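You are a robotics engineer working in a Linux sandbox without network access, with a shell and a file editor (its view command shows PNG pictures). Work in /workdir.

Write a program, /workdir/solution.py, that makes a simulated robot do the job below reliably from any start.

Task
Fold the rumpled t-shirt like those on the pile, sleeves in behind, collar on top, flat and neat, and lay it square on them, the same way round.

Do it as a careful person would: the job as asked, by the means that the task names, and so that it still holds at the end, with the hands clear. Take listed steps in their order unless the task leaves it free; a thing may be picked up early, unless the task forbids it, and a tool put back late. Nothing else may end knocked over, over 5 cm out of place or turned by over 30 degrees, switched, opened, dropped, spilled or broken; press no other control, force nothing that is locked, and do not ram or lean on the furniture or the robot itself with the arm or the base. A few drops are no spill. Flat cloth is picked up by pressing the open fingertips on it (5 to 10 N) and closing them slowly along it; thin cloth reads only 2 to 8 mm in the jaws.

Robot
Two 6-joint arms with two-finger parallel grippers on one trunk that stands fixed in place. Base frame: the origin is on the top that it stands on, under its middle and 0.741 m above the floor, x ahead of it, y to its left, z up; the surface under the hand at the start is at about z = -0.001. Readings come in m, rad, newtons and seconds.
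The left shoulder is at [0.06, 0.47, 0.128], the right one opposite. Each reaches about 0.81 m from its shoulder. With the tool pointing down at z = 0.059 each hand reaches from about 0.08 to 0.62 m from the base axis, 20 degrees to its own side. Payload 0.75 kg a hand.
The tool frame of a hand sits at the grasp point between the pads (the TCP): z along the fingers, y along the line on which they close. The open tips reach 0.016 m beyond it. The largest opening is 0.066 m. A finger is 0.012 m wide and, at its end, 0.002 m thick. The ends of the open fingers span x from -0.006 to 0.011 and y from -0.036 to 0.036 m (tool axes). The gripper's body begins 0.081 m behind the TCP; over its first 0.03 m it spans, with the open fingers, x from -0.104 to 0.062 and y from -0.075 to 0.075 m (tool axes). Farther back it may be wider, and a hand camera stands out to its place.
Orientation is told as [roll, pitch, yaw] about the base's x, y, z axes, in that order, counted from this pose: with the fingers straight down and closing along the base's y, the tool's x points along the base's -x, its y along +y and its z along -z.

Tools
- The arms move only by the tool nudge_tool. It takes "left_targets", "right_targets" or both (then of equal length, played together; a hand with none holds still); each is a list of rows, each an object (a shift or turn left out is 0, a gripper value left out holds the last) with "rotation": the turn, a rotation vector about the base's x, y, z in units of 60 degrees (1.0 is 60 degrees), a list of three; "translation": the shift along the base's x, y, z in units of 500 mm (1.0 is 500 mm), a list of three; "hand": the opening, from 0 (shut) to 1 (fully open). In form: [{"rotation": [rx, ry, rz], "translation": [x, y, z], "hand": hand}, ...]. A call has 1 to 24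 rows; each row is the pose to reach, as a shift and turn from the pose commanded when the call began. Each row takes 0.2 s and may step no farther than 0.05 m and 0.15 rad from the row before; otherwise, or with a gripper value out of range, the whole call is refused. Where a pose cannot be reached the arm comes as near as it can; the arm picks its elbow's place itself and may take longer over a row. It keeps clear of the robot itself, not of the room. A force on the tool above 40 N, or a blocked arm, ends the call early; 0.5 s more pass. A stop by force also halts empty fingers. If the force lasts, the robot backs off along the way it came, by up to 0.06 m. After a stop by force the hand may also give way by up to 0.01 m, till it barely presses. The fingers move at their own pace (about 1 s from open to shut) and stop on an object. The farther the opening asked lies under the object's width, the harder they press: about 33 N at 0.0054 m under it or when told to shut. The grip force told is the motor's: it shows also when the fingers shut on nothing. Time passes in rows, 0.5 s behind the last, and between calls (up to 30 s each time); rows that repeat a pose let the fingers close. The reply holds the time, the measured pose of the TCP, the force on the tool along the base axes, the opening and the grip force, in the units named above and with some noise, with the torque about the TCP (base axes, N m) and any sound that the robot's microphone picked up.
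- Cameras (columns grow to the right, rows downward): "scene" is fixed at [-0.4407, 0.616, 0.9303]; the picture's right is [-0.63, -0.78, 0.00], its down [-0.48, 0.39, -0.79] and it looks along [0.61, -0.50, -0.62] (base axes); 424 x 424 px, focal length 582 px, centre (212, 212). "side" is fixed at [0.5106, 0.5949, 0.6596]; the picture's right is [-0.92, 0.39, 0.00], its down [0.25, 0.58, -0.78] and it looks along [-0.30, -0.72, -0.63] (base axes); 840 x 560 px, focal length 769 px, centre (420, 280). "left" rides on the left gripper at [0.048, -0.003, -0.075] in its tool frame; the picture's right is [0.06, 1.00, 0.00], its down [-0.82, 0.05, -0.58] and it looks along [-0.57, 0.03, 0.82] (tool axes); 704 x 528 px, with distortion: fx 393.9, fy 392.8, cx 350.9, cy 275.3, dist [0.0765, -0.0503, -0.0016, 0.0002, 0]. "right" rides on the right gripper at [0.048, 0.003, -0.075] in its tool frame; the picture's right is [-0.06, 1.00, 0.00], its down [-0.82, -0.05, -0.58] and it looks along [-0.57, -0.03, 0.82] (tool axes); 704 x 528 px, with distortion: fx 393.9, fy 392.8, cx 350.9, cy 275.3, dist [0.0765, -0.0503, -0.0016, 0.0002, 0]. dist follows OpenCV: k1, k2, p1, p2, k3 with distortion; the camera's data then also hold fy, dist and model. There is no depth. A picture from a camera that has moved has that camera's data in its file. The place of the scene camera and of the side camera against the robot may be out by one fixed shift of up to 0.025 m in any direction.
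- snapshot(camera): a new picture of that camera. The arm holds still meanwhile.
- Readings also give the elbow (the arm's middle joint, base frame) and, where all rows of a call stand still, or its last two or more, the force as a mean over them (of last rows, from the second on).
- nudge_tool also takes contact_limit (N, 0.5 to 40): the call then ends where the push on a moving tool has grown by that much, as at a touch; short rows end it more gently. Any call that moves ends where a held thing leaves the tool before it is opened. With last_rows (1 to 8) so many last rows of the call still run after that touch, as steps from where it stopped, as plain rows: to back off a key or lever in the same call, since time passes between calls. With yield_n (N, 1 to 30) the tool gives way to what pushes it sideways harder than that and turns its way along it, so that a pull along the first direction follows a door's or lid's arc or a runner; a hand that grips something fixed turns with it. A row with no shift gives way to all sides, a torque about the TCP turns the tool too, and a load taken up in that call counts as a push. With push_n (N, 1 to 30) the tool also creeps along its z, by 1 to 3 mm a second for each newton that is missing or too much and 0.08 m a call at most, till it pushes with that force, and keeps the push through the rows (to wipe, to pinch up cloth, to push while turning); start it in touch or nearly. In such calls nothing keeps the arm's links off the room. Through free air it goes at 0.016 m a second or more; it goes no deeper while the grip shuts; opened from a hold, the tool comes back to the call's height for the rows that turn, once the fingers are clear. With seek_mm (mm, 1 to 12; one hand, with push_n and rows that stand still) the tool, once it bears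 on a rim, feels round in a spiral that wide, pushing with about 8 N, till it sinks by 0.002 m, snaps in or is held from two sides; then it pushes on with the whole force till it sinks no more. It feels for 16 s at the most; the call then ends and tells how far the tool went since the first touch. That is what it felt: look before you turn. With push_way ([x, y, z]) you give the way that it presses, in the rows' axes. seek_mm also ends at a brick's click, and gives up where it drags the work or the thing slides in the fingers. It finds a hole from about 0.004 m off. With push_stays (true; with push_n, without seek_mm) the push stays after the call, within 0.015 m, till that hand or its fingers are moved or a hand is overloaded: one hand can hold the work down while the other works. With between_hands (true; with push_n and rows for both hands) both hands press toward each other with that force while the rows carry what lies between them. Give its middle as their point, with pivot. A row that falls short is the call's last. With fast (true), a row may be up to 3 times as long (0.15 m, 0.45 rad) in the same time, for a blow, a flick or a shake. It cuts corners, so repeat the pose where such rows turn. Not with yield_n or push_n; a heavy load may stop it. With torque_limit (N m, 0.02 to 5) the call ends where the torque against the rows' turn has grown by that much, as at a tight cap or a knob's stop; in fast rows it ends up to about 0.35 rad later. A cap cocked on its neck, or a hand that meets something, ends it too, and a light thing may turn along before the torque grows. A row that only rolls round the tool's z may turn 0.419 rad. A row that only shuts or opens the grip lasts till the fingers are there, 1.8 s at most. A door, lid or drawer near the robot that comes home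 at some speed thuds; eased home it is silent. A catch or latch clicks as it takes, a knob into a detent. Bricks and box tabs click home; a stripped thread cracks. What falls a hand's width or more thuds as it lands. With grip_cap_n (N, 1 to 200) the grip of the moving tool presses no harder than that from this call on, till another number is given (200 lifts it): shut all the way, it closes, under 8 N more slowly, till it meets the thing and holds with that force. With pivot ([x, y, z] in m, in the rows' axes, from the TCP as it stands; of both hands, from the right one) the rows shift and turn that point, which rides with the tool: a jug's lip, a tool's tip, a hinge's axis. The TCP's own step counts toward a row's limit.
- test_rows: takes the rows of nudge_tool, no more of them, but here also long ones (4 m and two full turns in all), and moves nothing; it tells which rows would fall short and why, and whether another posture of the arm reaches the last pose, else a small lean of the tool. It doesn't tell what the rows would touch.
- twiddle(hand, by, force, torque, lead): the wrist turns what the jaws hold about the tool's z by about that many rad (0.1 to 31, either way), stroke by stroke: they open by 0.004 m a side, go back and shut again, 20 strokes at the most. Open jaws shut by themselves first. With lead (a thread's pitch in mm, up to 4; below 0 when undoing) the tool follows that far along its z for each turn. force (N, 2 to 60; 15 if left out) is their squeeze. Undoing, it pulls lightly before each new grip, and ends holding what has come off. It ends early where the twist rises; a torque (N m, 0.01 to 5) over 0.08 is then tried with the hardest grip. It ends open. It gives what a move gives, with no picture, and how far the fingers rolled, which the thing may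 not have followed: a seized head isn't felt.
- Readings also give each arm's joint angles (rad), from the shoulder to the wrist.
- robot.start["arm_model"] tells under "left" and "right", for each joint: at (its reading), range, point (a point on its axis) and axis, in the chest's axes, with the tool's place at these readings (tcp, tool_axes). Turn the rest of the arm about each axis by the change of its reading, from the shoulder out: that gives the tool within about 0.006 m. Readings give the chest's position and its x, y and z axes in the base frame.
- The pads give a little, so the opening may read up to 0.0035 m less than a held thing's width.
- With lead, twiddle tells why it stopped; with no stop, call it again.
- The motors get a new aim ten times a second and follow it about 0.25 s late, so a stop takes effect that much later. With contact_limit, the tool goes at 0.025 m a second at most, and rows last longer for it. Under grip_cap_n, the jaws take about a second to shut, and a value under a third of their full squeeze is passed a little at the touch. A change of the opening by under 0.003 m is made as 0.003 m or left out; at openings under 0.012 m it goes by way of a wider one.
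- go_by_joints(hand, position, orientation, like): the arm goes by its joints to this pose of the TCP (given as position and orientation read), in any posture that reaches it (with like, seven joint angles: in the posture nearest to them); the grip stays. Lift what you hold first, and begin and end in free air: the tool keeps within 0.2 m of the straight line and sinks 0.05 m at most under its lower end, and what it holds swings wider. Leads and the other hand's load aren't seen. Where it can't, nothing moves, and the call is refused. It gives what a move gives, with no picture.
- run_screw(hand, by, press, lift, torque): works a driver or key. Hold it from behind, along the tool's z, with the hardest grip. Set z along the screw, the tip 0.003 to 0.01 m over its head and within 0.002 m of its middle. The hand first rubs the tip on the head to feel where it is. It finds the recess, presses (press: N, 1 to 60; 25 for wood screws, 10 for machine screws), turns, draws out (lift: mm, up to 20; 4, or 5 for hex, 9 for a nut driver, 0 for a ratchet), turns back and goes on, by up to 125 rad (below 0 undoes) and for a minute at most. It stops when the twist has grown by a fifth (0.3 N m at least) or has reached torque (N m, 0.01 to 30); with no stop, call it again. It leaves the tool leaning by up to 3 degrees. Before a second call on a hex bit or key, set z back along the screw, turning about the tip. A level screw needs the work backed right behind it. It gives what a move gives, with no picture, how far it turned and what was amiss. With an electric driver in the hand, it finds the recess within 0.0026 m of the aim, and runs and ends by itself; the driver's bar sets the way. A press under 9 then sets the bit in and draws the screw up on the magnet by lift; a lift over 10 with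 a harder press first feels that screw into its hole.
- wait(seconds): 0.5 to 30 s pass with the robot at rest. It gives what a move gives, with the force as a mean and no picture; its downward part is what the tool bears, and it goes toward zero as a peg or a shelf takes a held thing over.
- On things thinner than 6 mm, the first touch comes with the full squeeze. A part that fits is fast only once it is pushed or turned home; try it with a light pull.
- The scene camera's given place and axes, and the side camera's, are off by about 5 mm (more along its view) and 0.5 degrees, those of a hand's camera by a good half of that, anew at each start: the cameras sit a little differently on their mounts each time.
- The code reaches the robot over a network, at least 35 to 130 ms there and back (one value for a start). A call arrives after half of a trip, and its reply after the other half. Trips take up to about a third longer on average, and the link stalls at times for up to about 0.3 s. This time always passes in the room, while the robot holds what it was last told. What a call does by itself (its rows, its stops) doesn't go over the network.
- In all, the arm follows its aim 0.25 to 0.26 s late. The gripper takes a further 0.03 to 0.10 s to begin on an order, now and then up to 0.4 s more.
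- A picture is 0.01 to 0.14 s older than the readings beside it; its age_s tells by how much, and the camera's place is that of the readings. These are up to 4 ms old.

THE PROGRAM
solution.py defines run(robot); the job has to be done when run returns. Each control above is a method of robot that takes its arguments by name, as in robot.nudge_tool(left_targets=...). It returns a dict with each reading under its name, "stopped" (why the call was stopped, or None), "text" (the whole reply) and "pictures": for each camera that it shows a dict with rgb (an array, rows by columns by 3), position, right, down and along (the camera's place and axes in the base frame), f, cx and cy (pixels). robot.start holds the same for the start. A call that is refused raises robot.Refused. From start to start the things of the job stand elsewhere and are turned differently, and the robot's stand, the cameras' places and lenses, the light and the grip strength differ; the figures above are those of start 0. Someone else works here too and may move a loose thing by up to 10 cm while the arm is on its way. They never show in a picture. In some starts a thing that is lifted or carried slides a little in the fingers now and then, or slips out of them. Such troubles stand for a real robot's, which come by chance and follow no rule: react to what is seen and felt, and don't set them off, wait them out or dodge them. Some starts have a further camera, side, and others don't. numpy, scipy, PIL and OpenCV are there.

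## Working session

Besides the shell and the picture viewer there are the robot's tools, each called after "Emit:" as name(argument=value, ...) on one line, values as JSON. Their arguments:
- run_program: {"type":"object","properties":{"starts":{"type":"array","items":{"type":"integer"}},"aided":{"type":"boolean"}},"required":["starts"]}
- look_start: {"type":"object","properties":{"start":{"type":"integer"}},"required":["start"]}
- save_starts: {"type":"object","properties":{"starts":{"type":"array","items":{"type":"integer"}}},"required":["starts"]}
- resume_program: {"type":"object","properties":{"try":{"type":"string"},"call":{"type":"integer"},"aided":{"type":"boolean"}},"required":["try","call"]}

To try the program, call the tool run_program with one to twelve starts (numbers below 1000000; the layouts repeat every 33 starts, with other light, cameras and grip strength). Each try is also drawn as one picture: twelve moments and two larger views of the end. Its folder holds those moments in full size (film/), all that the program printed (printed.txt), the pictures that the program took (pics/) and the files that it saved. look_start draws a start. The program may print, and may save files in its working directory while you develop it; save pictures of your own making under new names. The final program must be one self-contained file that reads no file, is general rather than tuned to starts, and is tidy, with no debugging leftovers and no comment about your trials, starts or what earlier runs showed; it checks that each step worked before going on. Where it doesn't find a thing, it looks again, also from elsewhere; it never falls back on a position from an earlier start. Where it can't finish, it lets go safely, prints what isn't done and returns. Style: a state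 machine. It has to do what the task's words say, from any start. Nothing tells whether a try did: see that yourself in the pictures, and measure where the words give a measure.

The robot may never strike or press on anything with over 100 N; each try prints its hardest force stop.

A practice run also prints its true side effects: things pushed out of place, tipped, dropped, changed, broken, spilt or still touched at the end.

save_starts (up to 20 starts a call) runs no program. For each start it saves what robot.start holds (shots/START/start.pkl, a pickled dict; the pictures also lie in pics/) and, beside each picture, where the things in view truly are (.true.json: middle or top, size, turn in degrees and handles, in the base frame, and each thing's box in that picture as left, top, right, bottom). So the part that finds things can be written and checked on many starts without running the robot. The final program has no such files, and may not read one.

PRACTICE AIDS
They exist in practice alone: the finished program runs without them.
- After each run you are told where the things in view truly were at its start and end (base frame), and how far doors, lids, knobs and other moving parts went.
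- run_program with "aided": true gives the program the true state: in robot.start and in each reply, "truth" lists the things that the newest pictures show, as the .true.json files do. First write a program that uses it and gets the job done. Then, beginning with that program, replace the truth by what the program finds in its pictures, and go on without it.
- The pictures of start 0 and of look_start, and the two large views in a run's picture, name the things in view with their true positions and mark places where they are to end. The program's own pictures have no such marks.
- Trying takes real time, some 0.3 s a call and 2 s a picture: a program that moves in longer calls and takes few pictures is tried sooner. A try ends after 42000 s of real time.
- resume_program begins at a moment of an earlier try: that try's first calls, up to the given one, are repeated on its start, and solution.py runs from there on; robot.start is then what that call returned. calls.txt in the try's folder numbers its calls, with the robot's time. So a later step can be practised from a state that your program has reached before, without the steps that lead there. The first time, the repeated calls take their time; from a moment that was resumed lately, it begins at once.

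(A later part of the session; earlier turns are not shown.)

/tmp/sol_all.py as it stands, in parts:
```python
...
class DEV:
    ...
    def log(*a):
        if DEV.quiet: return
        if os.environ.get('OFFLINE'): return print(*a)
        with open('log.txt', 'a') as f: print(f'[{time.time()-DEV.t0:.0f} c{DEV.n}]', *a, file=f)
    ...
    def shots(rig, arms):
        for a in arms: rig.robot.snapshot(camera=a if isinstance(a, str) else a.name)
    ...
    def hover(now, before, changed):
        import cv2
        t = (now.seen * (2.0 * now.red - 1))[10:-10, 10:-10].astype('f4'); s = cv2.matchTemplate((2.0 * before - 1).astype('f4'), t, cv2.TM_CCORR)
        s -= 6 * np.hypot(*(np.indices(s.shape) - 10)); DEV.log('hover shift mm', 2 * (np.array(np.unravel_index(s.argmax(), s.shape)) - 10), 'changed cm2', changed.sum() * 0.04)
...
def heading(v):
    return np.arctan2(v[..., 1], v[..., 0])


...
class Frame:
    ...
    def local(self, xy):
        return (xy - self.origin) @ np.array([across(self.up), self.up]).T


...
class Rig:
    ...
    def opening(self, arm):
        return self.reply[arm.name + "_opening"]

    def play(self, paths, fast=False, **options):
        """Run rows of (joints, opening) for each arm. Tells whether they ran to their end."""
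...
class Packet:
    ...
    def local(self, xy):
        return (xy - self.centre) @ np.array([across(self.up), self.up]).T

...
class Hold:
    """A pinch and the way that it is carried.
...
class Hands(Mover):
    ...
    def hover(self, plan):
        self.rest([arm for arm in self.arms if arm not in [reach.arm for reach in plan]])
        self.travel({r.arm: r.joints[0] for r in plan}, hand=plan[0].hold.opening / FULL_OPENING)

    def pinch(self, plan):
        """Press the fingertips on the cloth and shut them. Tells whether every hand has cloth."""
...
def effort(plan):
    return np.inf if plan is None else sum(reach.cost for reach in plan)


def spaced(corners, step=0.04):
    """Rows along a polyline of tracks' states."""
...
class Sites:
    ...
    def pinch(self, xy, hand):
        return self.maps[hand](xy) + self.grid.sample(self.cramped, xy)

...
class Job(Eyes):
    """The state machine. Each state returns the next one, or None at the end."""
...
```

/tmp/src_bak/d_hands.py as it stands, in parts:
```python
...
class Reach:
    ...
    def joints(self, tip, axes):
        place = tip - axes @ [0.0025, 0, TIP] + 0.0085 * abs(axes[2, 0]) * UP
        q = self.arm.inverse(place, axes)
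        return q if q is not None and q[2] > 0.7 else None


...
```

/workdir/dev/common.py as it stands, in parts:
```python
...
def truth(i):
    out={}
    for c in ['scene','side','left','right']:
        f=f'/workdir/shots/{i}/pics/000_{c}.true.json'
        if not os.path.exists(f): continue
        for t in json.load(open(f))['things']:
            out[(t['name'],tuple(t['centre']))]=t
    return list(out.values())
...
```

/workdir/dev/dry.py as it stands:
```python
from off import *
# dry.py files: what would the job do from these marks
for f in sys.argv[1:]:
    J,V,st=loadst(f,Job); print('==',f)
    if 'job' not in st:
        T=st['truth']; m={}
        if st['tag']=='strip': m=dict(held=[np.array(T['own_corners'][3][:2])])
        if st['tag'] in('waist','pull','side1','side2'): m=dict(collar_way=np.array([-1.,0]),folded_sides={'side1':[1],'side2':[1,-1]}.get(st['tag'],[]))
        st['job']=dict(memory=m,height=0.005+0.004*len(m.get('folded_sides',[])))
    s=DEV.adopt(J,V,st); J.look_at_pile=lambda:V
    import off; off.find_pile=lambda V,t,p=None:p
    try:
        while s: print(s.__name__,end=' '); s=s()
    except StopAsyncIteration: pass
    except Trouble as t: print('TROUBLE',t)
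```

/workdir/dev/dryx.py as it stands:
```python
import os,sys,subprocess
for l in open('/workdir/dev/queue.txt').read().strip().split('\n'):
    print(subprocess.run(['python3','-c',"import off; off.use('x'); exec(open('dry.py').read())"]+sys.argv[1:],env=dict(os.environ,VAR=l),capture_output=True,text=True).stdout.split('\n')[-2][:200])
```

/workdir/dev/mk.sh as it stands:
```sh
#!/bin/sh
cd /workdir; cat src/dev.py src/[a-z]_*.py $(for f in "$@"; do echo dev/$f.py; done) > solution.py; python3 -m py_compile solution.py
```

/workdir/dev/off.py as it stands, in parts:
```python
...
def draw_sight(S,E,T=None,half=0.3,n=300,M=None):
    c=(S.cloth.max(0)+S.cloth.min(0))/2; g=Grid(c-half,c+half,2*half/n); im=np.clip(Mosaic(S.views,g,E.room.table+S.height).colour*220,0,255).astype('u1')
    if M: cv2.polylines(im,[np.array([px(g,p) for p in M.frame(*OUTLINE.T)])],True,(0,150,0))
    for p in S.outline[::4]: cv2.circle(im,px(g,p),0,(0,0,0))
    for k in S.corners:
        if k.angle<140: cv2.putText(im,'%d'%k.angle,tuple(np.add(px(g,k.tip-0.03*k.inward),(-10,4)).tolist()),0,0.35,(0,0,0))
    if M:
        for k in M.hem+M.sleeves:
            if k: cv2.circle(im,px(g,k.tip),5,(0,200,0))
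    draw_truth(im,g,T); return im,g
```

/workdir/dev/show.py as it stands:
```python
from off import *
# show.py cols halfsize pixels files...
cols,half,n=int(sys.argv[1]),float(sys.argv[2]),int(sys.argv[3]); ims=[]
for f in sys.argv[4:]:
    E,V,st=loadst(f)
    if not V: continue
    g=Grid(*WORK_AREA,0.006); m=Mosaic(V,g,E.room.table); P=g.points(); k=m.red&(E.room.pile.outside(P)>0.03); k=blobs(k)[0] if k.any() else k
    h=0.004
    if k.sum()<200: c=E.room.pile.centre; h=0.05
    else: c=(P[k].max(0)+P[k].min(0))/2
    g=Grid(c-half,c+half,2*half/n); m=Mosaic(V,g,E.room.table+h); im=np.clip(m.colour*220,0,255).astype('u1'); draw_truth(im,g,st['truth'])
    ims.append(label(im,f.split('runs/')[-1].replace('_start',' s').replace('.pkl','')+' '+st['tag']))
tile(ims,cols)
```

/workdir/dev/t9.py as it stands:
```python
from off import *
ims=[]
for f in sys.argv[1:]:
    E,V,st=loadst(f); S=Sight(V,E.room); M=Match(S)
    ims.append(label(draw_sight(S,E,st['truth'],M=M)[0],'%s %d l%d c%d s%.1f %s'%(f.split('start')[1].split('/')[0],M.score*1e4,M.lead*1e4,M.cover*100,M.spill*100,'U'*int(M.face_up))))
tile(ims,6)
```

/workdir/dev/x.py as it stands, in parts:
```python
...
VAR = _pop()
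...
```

View /workdir/pics/m.png

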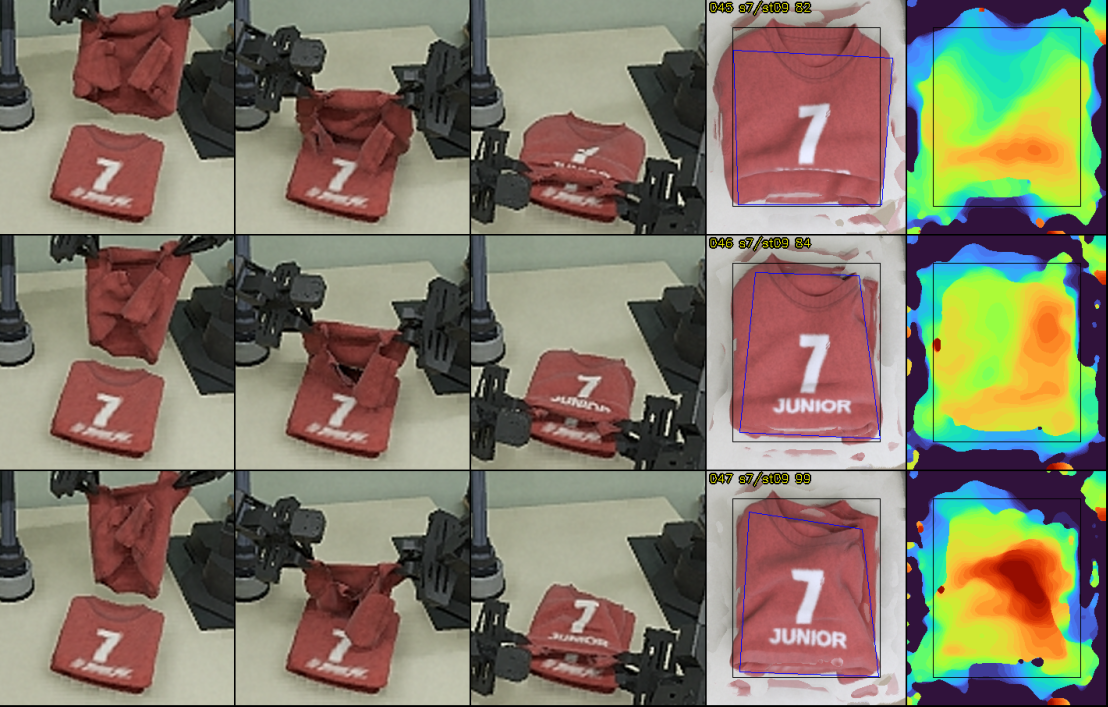

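```bash
cd /workdir && cat > dev/x2.py <<'EOF'

def _stack(self):
    G = VAR.get; start, side = self.fold.frame, self.side
    half, inset, diag = G('half'), G('inset'), G('diag')
    # v, z, half, turn, splay
    keys = [(inset, 0, half, 0, 0.3, G('s0')), (0.05, 0.09, half, 0.3 * diag, 0.3, 0.4), (0.12, 0.16, half, 0.7 * diag, 0.15, 0.5), (0.18, 0.2, half, diag, 0, 0.6)]
    tests = [(0, 0, 0.6), (0, 0, 1.0), (0, 0, 1.3), (0, 0, 0.6), (0, -0.6, 0.6), (0, 0, 0.6), (0, 0.6, 0.6), (0, 0, 0.6), (0.007, 0, 0.6), (0, 0, 0.6), (-0.012, 0, 0.7), (0, 0, 0.6)]
    def rows(keys, s): return [(*start(s * side * h, v), z, s * side * t, tl, s * side * sp) for v, z, h, t, tl, sp in keys]
    K = list(spaced(keys + [(0.18, 0.26, half, diag, 0, 0.6)], 0.03)); cuts = []
    for dh, dt, sp in tests:
        k = (0.18, 0.26, half + dh, diag + dt, 0, sp); K += list(spaced([K[-1], k, k, k])[1:]); cuts.append(len(K) + 1)
    plan = self.plan({a: Hold(heading(start.up) - s * side * diag, rows(K, s), opening=G('opening'), slack=0.0, stiffness=3) for a, s in zip(self.arms, (1, -1))})
    DEV.plan(plan, effort(plan)); self.hover(plan); self.pinch(plan)
    for a, b, t in zip([2] + cuts, cuts, tests):
        self.play({r.arm: [(q, 0.0) for q in r.joints[a:b]] for r in plan}); DEV.shots(self, ['scene'])
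        c = np.array(DEV.truth['own_corners']); DEV.log('T', t, np.round(1e3 * (start.local(c[:, :2]) - [0, 0.18])).astype(int).tolist(), [self.opening(a) for a in self.arms])
Job.stack = _stack
EOF
cat > dev/queue.txt <<'EOF'
dict(half=0.070,inset=0.016,diag=0.8,opening=0.046,s0=0.2)
dict(half=0.070,inset=0.016,diag=0.4,opening=0.046,s0=0.4)
EOF
dev/mk.sh x x2; cd dev; sed -i "s/off.use('x')/off.use(*os.environ.get('X','x').split())/" dryx.py; sed -i 's/"import off; /"import off,os; /' dryx.py; X="x x2" python3 dryx.py ../runs/040_start7/st08.pkl
```

```text
_stack plan 15.34 [('left', 15.03, array([ 0.168, -0.072]), array([ 0.328, -0.108]), 75), ('right', 0.31, array([ 0.137, -0.208]), array([ 0.297, -0.245]), 75)]
_stack plan 15.7 [('left', 15.19, array([ 0.168, -0.072]), array([ 0.328, -0.108]), 75), ('right', 0.51, array([ 0.137, -0.208]), array([ 0.297, -0.245]), 75)]
```

```bash
cd /workdir && sed -i 's/return \[(\*start(s \* side \* h, v), z,/return [(*(start(s * side * h, v) - [0, start(0, 0.18)[1] * z \/ 0.26]), z,/' dev/x2.py && dev/mk.sh x x2; cd dev; X="x x2" python3 dryx.py ../runs/040_start7/st08.pkl
```

```text
_stack plan 0.71 [('left', 0.21, array([ 0.168, -0.072]), array([0.328, 0.068]), 75), ('right', 0.49, array([ 0.137, -0.208]), array([ 0.297, -0.068]), 75)]
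_stack plan 0.95 [('left', 0.27, array([ 0.168, -0.072]), array([0.328, 0.068]), 75), ('right', 0.68, array([ 0.137, -0.208]), array([ 0.297, -0.068]), 75)]
```

Emit:
resume_program(try="040_start7", call=204, aided=true)

```text
start 7: the program ran to its end; ended at 384 s after 30 calls; force stops 0; side effects: team shirt is still touched; picture: runs/048_start7/film.png
truly, at the start (base frame, m): red t-shirt middle [0.144, -0.255, 0.013], its own corners (two of the hem, then the upper outer ends) [[0.188, -0.221, -0.005], [0.142, -0.262, -0.007], [0.098, -0.202, -0.007], [0.213, -0.357, -0.007]], the middle of its top edge [0.108, -0.3, -0.006], 22% lying open; folded red t-shirt middle [0.202, 0.177, 0.023], turned 69.0 degrees; folded red t-shirt middle [0.193, 0.172, 0.002], turned 66.0 degrees
truly, at the end (base frame, m): red t-shirt middle [0.326, 0.005, 0.171], its own corners (two of the hem, then the upper outer ends) [[0.327, -0.076, 0.095], [0.335, 0.059, 0.095], [0.387, 0.061, 0.12], [0.337, -0.024, 0.122]], the middle of its top edge [0.323, 0.006, 0.042], 11% lying open; folded red t-shirt middle [0.202, 0.177, 0.023], turned 69.0 degrees; folded red t-shirt middle [0.193, 0.172, 0.002], turned 66.0 degrees
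```

Emit:
resume_program(try="040_start7", call=204, aided=true)

```text
start 7: the program ran to its end; ended at 379 s after 30 calls; force stops 0; side effects: team shirt is still touched; picture: runs/049_start7/film.png
truly, at the start (base frame, m): red t-shirt middle [0.144, -0.255, 0.013], its own corners (two of the hem, then the upper outer ends) [[0.188, -0.221, -0.005], [0.142, -0.262, -0.007], [0.098, -0.202, -0.007], [0.213, -0.357, -0.007]], the middle of its top edge [0.108, -0.3, -0.006], 22% lying open; folded red t-shirt middle [0.202, 0.177, 0.023], turned 69.0 degrees; folded red t-shirt middle [0.193, 0.172, 0.002], turned 66.0 degrees
truly, at the end (base frame, m): red t-shirt middle [0.332, 0.006, 0.169], its own corners (two of the hem, then the upper outer ends) [[0.331, -0.043, 0.088], [0.345, 0.051, 0.1], [0.382, 0.029, 0.129], [0.349, -0.01, 0.13]], the middle of its top edge [0.34, 0.011, 0.033], 10% lying open; folded red t-shirt middle [0.202, 0.177, 0.023], turned 69.0 degrees; folded red t-shirt middle [0.193, 0.172, 0.002], turned 66.0 degrees
```

```bash
cd /workdir; grep -h " T \|CRASH\|Error" runs/04[89]_start7/log.txt | cut -d']' -f2-; python3 - <<'EOF'
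import cv2,glob,numpy as np
R=[]
for r in ('048','049'):
    fs=[f for f in sorted(glob.glob(f'runs/{r}_start7/pics/*scene.png')) if '/000' not in f]
    R.append(np.hstack([cv2.imread(fs[k])[20:260,130:330] for k in (0,2,4,6,8,10,11)]))
cv2.imwrite('pics/m.png',np.vstack(R))
EOF
```

```text
 T (0, 0, 0.6) [[98, -12], [239, -21], [224, 17], [164, -17]] [0.0065, 0.0065]
 T (0, 0, 1.0) [[116, -12], [230, -23], [220, 21], [178, -35]] [0.0065, 0.0062]
 T (0, 0, 1.3) [[134, -26], [225, -28], [227, 24], [189, -47]] [0.0065, 0.0062]
 T (0, 0, 0.6) [[105, -6], [236, -27], [247, 20], [159, -5]] [0.0065, 0.0062]
 T (0, -0.6, 0.6) [[115, 8], [235, -12], [221, 26], [167, -20]] [0.0065, 0.0062]
 T (0, 0, 0.6) [[105, -2], [238, -21], [242, 23], [161, -5]] [0.0065, 0.0062]
 T (0, 0.6, 0.6) [[88, -17], [234, -35], [270, 13], [141, 4]] [0.0065, 0.0062]
 T (0, 0, 0.6) [[100, -9], [234, -35], [246, 13], [154, -18]] [0.0065, 0.0062]
 T (0.007, 0, 0.6) [[100, -9], [237, -32], [250, 18], [153, -14]] [0.0065, 0.0062]
 T (0, 0, 0.6) [[100, -7], [237, -31], [247, 18], [153, -13]] [0.0065, 0.0062]
 T (-0.012, 0, 0.7) [[114, -6], [230, -27], [225, 18], [164, -29]] [0.0065, 0.0062]
 T (0, 0, 0.6) [[101, -7], [234, -31], [248, 20], [154, -10]] [0.0065, 0.0062]
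 T (0, 0, 0.6) [[117, -6], [234, 2], [187, 14], [199, -34]] [0.0062, 0.0062]
 T (0, 0, 1.0) [[139, -20], [228, -8], [182, 6], [208, -39]] [0.0062, 0.0062]
 T (0, 0, 1.3) [[148, -24], [231, -22], [192, 15], [212, -34]] [0.0062, 0.0062]
 T (0, 0, 0.6) [[131, -3], [233, -7], [206, 27], [199, -21]] [0.0062, 0.0062]
 T (0, -0.6, 0.6) [[138, -1], [222, -3], [185, 18], [193, -32]] [0.0059, 0.0059]
 T (0, 0, 0.6) [[133, -4], [232, -7], [205, 27], [198, -22]] [0.0059, 0.0054]
 T (0, 0.6, 0.6) [[125, -9], [232, -21], [239, 33], [177, 14]] [0.0059, 0.0054]
 T (0, 0, 0.6) [[134, -18], [231, -24], [213, 17], [179, -13]] [0.0059, 0.0051]
 T (0.007, 0, 0.6) [[135, -17], [234, -20], [216, 22], [181, -8]] [0.0059, 0.0051]
 T (0, 0, 0.6) [[134, -13], [232, -20], [215, 22], [180, -8]] [0.0059, 0.0051]
 T (-0.012, 0, 0.7) [[141, -15], [224, -18], [200, 19], [169, -13]] [0.0059, 0.0051]
 T (0, 0, 0.6) [[134, -12], [229, -20], [215, 22], [170, -1]] [0.0059, 0.0051]
```

```bash
cd /workdir; cd dev; sed -i 's/for k in M.hem+M.sleeves/for k in M.sleeves/' off.py; sed -i "s/f.split('start')\[1\].split('\/')\[0\]/f.split('start')[1].replace('\/st',':')[:-4]/; s/M=M)\[0\]/M=M,n=260)[0]/" t9.py; python3 t9.py ../runs/040_start0/st0[2-9].pkl ../runs/040_start0/st1[0-3].pkl ../runs/040_start9/st0[2-9].pkl ../runs/040_start9/st1[0-3].pkl
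```

```text
(no output)
```

View /workdir/pics/m.png

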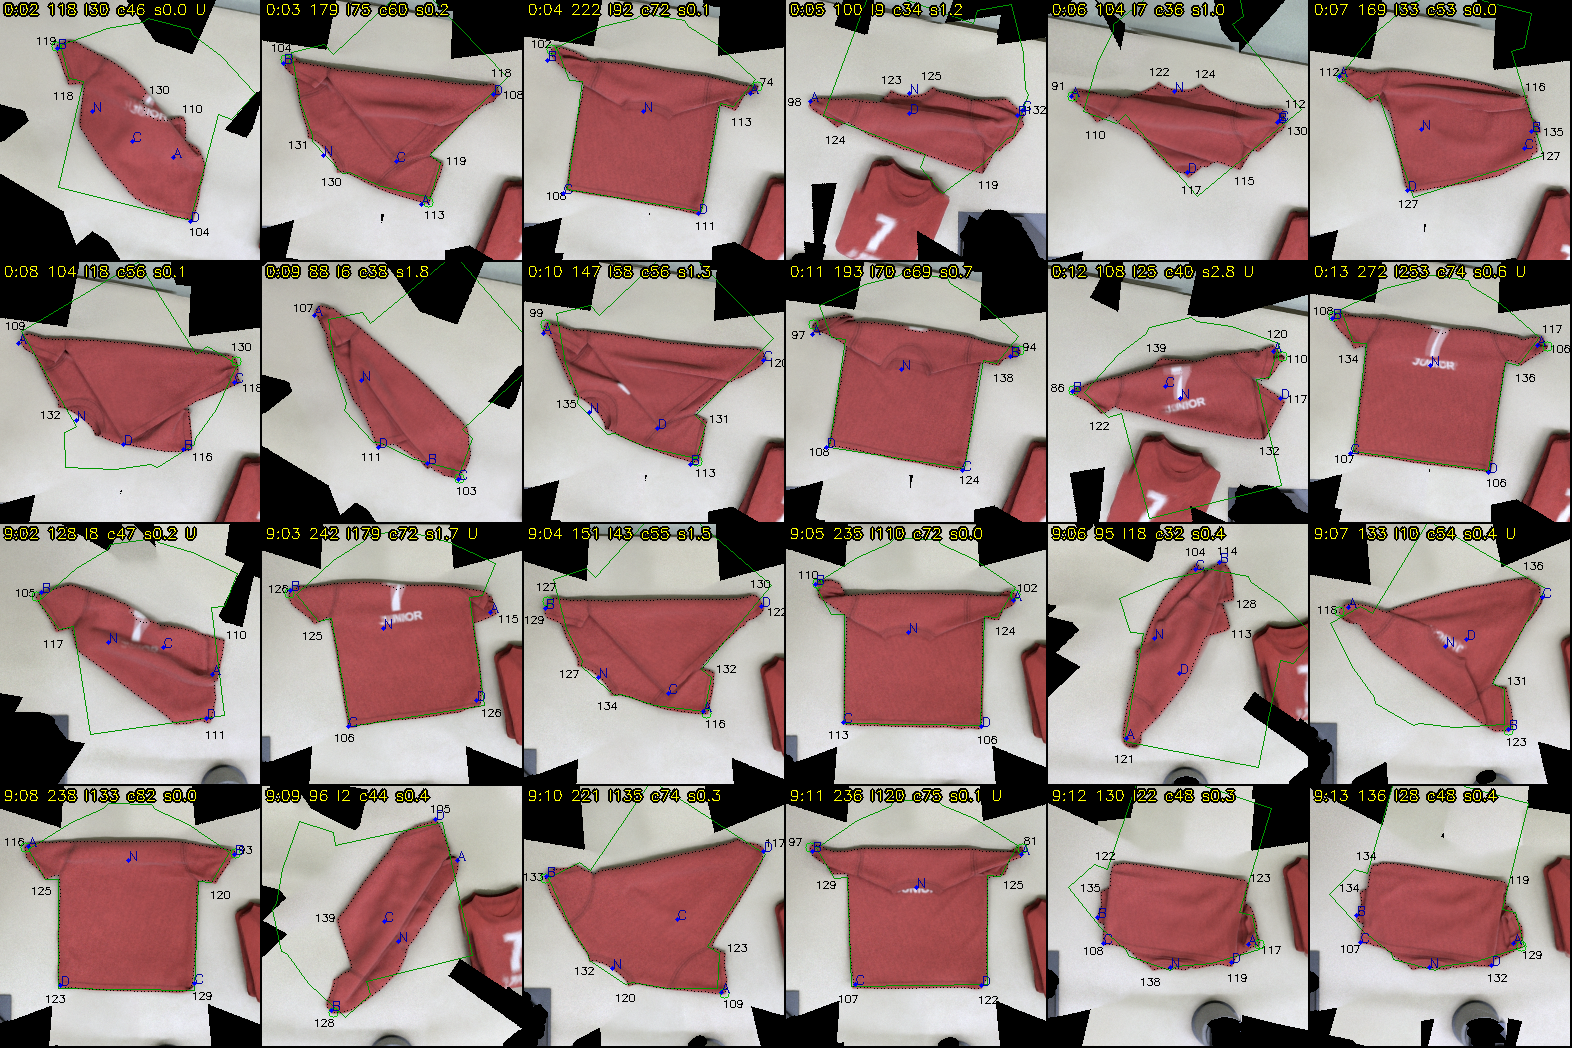

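```bash
cd /workdir; cd dev; python3 t9.py ../runs/040_start13/st0[3-9].pkl ../runs/040_start13/st10.pkl ../runs/040_start14/st0[5-8].pkl ../runs/040_start31/st0[78].pkl ../runs/040_start31/st1[01345].pkl ../runs/040_start2/st0[12].pkl; cp ../pics/m.png ../pics/m2.png; cd ..; grep -n "c12[0-9]\]" runs/040_start13/moves.txt | cut -c1-250 | head -5; grep "c1[67][0-9]\]" runs/040_start14/moves.txt | cut -c1-200 | sed -n 3,9p;  grep "c9[0-9]\]" runs/040_start2/moves.txt | cut -c1-250 | head -6; ls runs/040_start2/film
```

```text
72:[834 c121] t 227.2 14 {} | r [0.212 0.033 0.56 ] err [ 8.  8. -7.] F [-2.9, -8.4, -12.1] op 0.00 0.0035 7.9
73:[851 c122] t 228.7 4 {} | r [0.216 0.005 0.502] err [ 3.  6. -5.] F [-5.4, -8.8, -10.2] op 0.00 0.0035 7.8
74:[896 c123] t 234.0 24 {} | r [ 0.286 -0.509  0.043] err [1. 1. 4.] F [0.6, 1.5, 3.1] op 0.00 0.0032 7.1
75:[914 c124] t 236.0 4 {} | l [0.271 0.379 0.328] err [ 0.  0. -9.] F [-4.8, 1.3, -6.1] op 0.30 0.0196 0.0 | r [ 0.286 -0.509  0.133] err [-1.  2. -5.] F [-0.5, -0.5, -2.9] op 0.30 0.0202 0.0
76:[916 c125] t 237.9 6 {} | l [0.27  0.38  0.238] err [ 0.  1. -3.] F [4.9, -2.7, 3.5] op 1.00 0.066 0.0 | r [ 0.272 -0.381  0.238] err [ 1. -1. -2.] F [0.7, -0.3, -3.6] op 1.00 0.0655 0.1
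[1401 c163] t 335.7 17 {} | r [ 0.185 -0.305  0.083] err [-0. -0. -0.] F [0.3, -0.8, 3.6] op 0.45 0.0297 0.1
[1406 c165] t 337.3 4 {} | r [ 0.185 -0.305  0.016] err [-1.  1. -1.] F [-0.6, 0.7, 3.6] op 0.45 0.0297 0.0
[1424 c166] t 339.3 7 {'push_n': 5, 'push_way': [0, 0, -1]} | r [ 0.185 -0.305  0.016] err [ 1.  2. -6.] F [-0.7, 0.2, 10.2] op 0.45 0.0294 0.1
[1441 c168] t 340.7 1 {} | r [ 0.185 -0.305  0.006] err [1. 3. 4.] F [0.5, 2.3, 7.5] op 0.00 0.0024 32.2
[1476 c169] t 344.2 14 {} | r [ 0.265 -0.061  0.035] err [-0. -6. -6.] F [-5.5, -12.6, 1.1] op 0.00 0.0021 32.0
[1492 c170] t 345.8 4 {} | r [ 0.265 -0.061  0.035] err [ 0. -6. -6.] F [-6.5, -14.4, 0.6] op 0.30 0.0201 0.0
[1498 c171] t 350.1 18 {} | r [ 0.271 -0.378  0.242] err [1. 2. 1.] F [4.3, 2.3, 3.2] op 1.00 0.0654 0.0
[393 c92] t 188.3 1 {} | r [-0.267 -0.31   0.002] err [-0.  2.  4.] F [0.7, 0.6, 10.3] op 0.00 0.0023 33.2 | l [ 0.114 -0.05   0.003] err [-4. -1.  4.] F [-0.2, -4.9, 7.9] op 0.00 0.0026 32.9
[437 c93] t 192.7 19 {} | r [ 0.01  -0.336  0.308] err [-1.  1. -5.] F [-1.6, -0.8, -4.7] op 0.00 0.0023 33.5 | l [ 0.38  -0.034  0.305] err [-1. -0. -8.] F [-9.9, 9.7, -7.4] op 0.00 0.0025 32.9
[488 c94] t 198.2 24 {} | r [ 0.229 -0.43   0.327] err [1. 1. 4.] F [4.5, 1.9, 4.5] op 0.00 0.0023 33.3 | l [ 0.519 -0.048  0.318] err [ -1. -10. -25.] F [11.6, -11.1, 0.9] op 0.00 0.0023 32.7
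[542 c95] t 203.6 24 {} | r [-0.029 -0.237  0.028] err [2. 1. 2.] F [0.7, 3.1, 3.3] op 0.00 0.0022 32.6 | l [0.268 0.148 0.027] err [11. -6. 21.] F [6.1, -4.2, 21.7] op 0.00 0.0023 33.0
[562 c96] t 205.7 4 {} | r [-0.038 -0.249  0.116] err [ 5. -3. -8.] F [1.5, 1.0, -4.2] op 0.30 0.0202 0.1 | l [0.278 0.16  0.114] err [-5.  3. -9.] F [-0.2, -0.1, -4.2] op 0.30 0.0204 0.1
[585 c97] t 209.6 16 {} | l [0.273 0.384 0.239] err [ 0. -2.  1.] F [5.2, -3.0, 3.7] op 1.00 0.066 0.1 | r [ 0.269 -0.38   0.241] err [-3.  0. -6.] F [-0.5, 1.0, -5.1] op 1.00 0.0655 0.0
00_0s.png
01_19s.png
02_39s.png
03_63s.png
04_80s.png
05_98s.png
06_140s.png
07_168s.png
08_204s.png
09_242s.png
10_288s.png
11_338s.png
```

View /workdir/pics/m2.png

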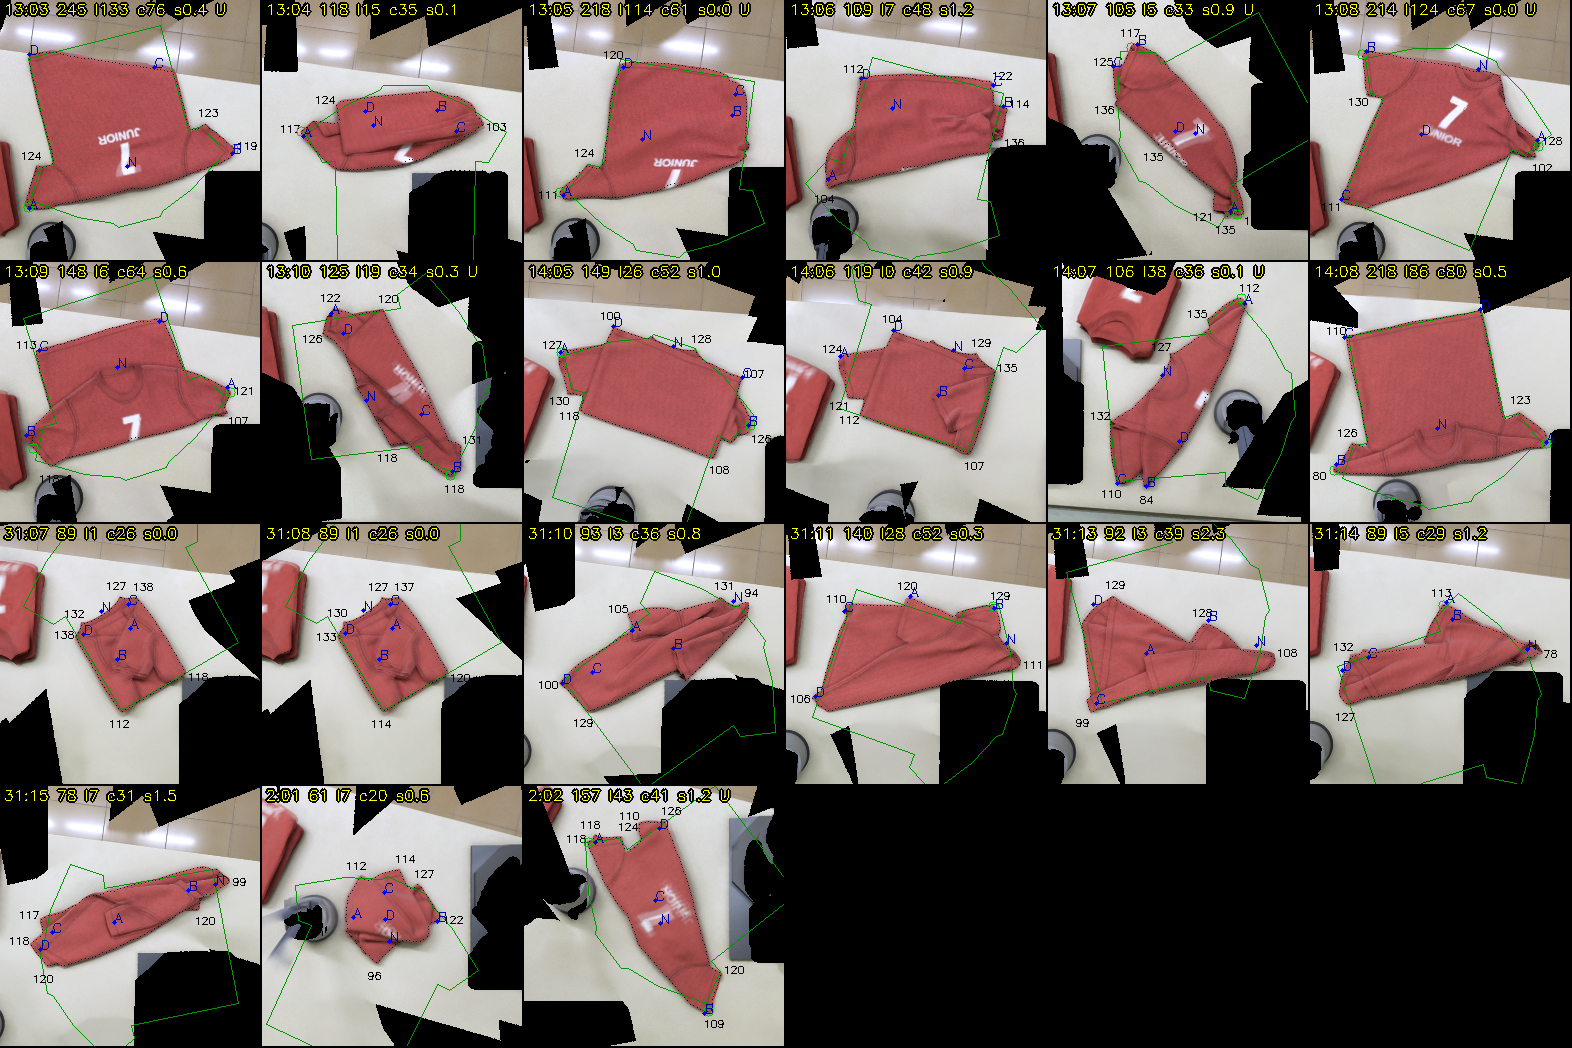

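```bash
cd /workdir/dev; R=../runs/040_start; python3 show.py 4 0.26 390 ${R}14/st0[45].pkl ${R}0/st1[45].pkl ${R}24/st0[45].pkl ${R}31/st0[45].pkl ${R}1/st0[45].pkl ${R}9/st1[45].pkl; python3 - <<'EOF'
import cv2,numpy as np
a=cv2.imread('../pics/m.png'); cv2.imwrite('../pics/m.png',np.vstack([np.vstack([a[k*392:k*392+18],a[k*392+65:k*392+335]]) for k in range(3)]))
EOF
```

```text
(no output)
```

View /workdir/pics/m.png

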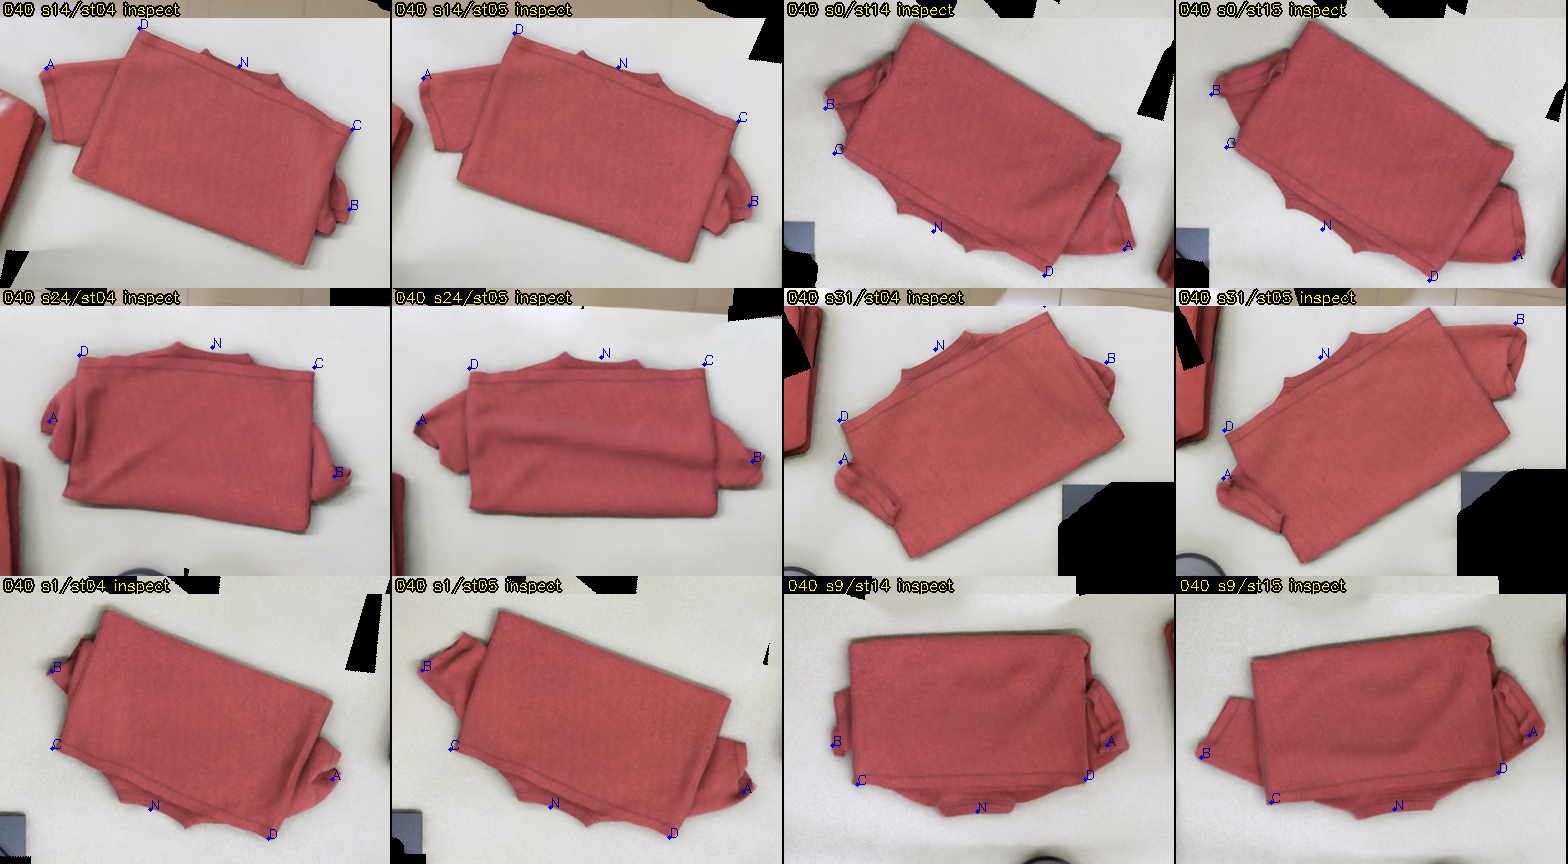

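```bash
cd /workdir; sed -n 200,202p runs/040_start7/calls.txt | cut -c1-300; python3 - <<'EOF'
import re,glob,numpy as np
rows=[]
for f in glob.glob('runs/040_start*/moves.txt'):
    last={}
    for l in open(f):
        for m in re.finditer(r'\| ([lr]) \[([^\]]*)\] err \[([^\]]*)\]',l):
            p=np.array(m[2].split(),float); e=np.array(m[3].split(),float); s=1 if m[1]=='l' else -1
            if m[1] in last and p[2]>0.018 and 'push' not in l: rows.append((np.hypot(p[0]-0.06,p[1]-0.47*s),p[2]-last[m[1]][2],*e))
            last[m[1]]=p
R=np.array(rows)
for lo in np.arange(0.2,0.8,0.1):
    for name,k in (('up',R[:,1]>0.03),('dn',R[:,1]<-0.03)):
        k=k&(R[:,0]>lo)&(R[:,0]<lo+0.1)
        if k.any(): print('%.1f'%lo,name,k.sum(),'z %.1f sd %.1f'%(R[k,4].mean(),R[k,4].std()),'xy sd %.1f %.1f'%(R[k,2].std(),R[k,3].std()),end='   ')
    print()
EOF
```

```text
200 336.0 s snapshot
201 337.2 s nudge_tool
202 342.5 s nudge_tool
0.2 up 342 z -2.3 sd 12.9 xy sd 18.6 12.8   0.2 dn 317 z -2.1 sd 2.0 xy sd 1.4 2.0   
0.3 up 133 z -7.1 sd 3.4 xy sd 2.9 3.6   0.3 dn 102 z -1.7 sd 4.3 xy sd 3.3 3.3   
0.4 up 191 z -9.8 sd 3.5 xy sd 2.9 3.8   0.4 dn 109 z -5.0 sd 4.1 xy sd 3.1 4.3   
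0.5 up 167 z -14.8 sd 16.9 xy sd 5.2 3.4   0.5 dn 163 z -6.5 sd 3.5 xy sd 3.1 3.7   
0.6 up 40 z -17.6 sd 8.0 xy sd 3.7 4.4   0.6 dn 37 z -9.6 sd 7.3 xy sd 3.8 4.2   
0.7 dn 1 z -7.0 sd 0.0 xy sd 0.0 0.0   
```

```bash
cd /workdir; cat dev/ed.py dev/t12.py dev/t13.py
```

```text
def sub(f,a,b):
    f='/workdir/'+f; s=open(f).read(); assert s.count(a)==1,(f,a,s.count(a)); open(f,'w').write(s.replace(a,b))
def between(f,a,b,new):
    f='/workdir/'+f; s=open(f).read(); i=s.index(a); j=s.index(b,i+1) if b else len(s); open(f,'w').write(s[:i]+new+s[j:])
from off import *
import time
L=layouts(); g=Grid((-0.36,-0.56),(0.68,0.56),0.005); ims=[]
E,V,st=loadst('../runs/011_start8/st03.pkl')
for a in E.arms: a.offsets=a.offsets*0
class FK:
    def __init__(s,F): s.frame=F; s.length=0.222
    def sleeve(s,k): return Corner(s.frame(k*0.22,0.11),-k*across(s.frame.up),90)
def best(opts):
    r=[(effort(E.plan(dict(zip(A,H)))),tag) for A,H,tag in opts]; return min(r,key=lambda t:t[0]+t[1][0])
for n in [int(a) for a in sys.argv[1:]] or sorted(L):
    r,T=L[n]; E.room=r; t0=time.time(); s=Sites(E.arms,r); side=1 if r.pile.up[0]<0 else -1; im=draw_room(r,g); h=-side; arm=E.arms[h<0]
    A,B,C,D=s.for_strip(h,h),s.for_spread(side),s.for_folding(side),s.for_spread(side,(0.11,0.28)); t1=time.time()
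    def poly(F,H,col): H=np.array(H); cv2.polylines(im,[np.array([px(g,q) for q in F(*np.vstack([H,H[::-1]*[-1,1]]).T)])],True,col)
    a,b,c,d=A[0][0],B[0][0],C[0][0],D[0][0]
    poly(a,[(0.02,0),(0.1,0.35),(0.1,0.48)],(0,0,255)); poly(b,[(0.235,0),(0.19,0.07),(0.16,0.07),(0.16,0.32)],(0,160,0)); poly(c,[(0.16,0),(0.16,0.05),(0.235,0.115),(0.16,0.16),(0.16,0.2),(0.05,0.225)],(255,0,255))
    k=np.array(T['own_corners'][3][:2]); m=np.array(T['centre'][:2]); cn=Corner(k,unit(m-k),110)
    e1=best(([arm],hanging(cn,m,F,0),(cc,i)) for i,(F,cc) in enumerate(A[:2]))
    cs=[Corner(a(0,0),a.up,80),Corner(a(0.05,0.44),-a.up,90)][::h]
    e2=best((E.arms,spreading(cs,SPAN,a(0,0.27),F,side,bow),(cc,i,bow)) for i,(F,cc) in enumerate(B[:2]) for bow in (0,0.07))
    gr=np.array([b(side*k*0.148,0.12) for k in (1,-1)])
    e3=best((E.arms,halving(gr,0,F,side,0),(cc,i)) for i,(F,cc) in enumerate(C[:2]))
    K=FK(c); e4=best([(E.arms,tugging(K,side),(0,))])
    e5=[best(([ar],side_folding(K,k,0.088,1),(0,)) for ar in E.arms)[0] for k in (1,-1)]
    e6=best((E.arms,stacking(K,r.pile,side,0.6,bow),(0,bow)) for bow in (0,0.07))
    print(n,'sites %.1f %.1f %.1f diag %.1f'%(A[0][1],B[0][1],C[0][1],D[0][1]),'| hang %.1f spread %.1f halve %.1f tug %.1f sides %.1f %.1f stack %.1f'%(e1[0],e2[0],e3[0],e4[0],*e5,e6[0]),flush=True)
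    ims.append(label(im,n))
print(t1-t0,time.time()-t1)
tile(ims,7)
from off import *
L=layouts()
E,V,st=loadst('../runs/011_start8/st03.pkl')
for a in E.arms: a.offsets=a.offsets*0
class FK:
    def __init__(s,F): s.frame=F; s.length=0.222
for n in [int(a) for a in sys.argv[1:]] or sorted(L):
    r,T=L[n]; E.room=r; s=Sites(E.arms,r); side=1 if r.pile.up[0]<0 else -1
    print(n,*['%.1f/%.1f'%(cc,effort(E.plan(dict(zip(E.arms,stacking(FK(c),r.pile,side,0.6,0.03)))))) for c,cc in s.for_folding(side)],end=' | ',flush=True)
```

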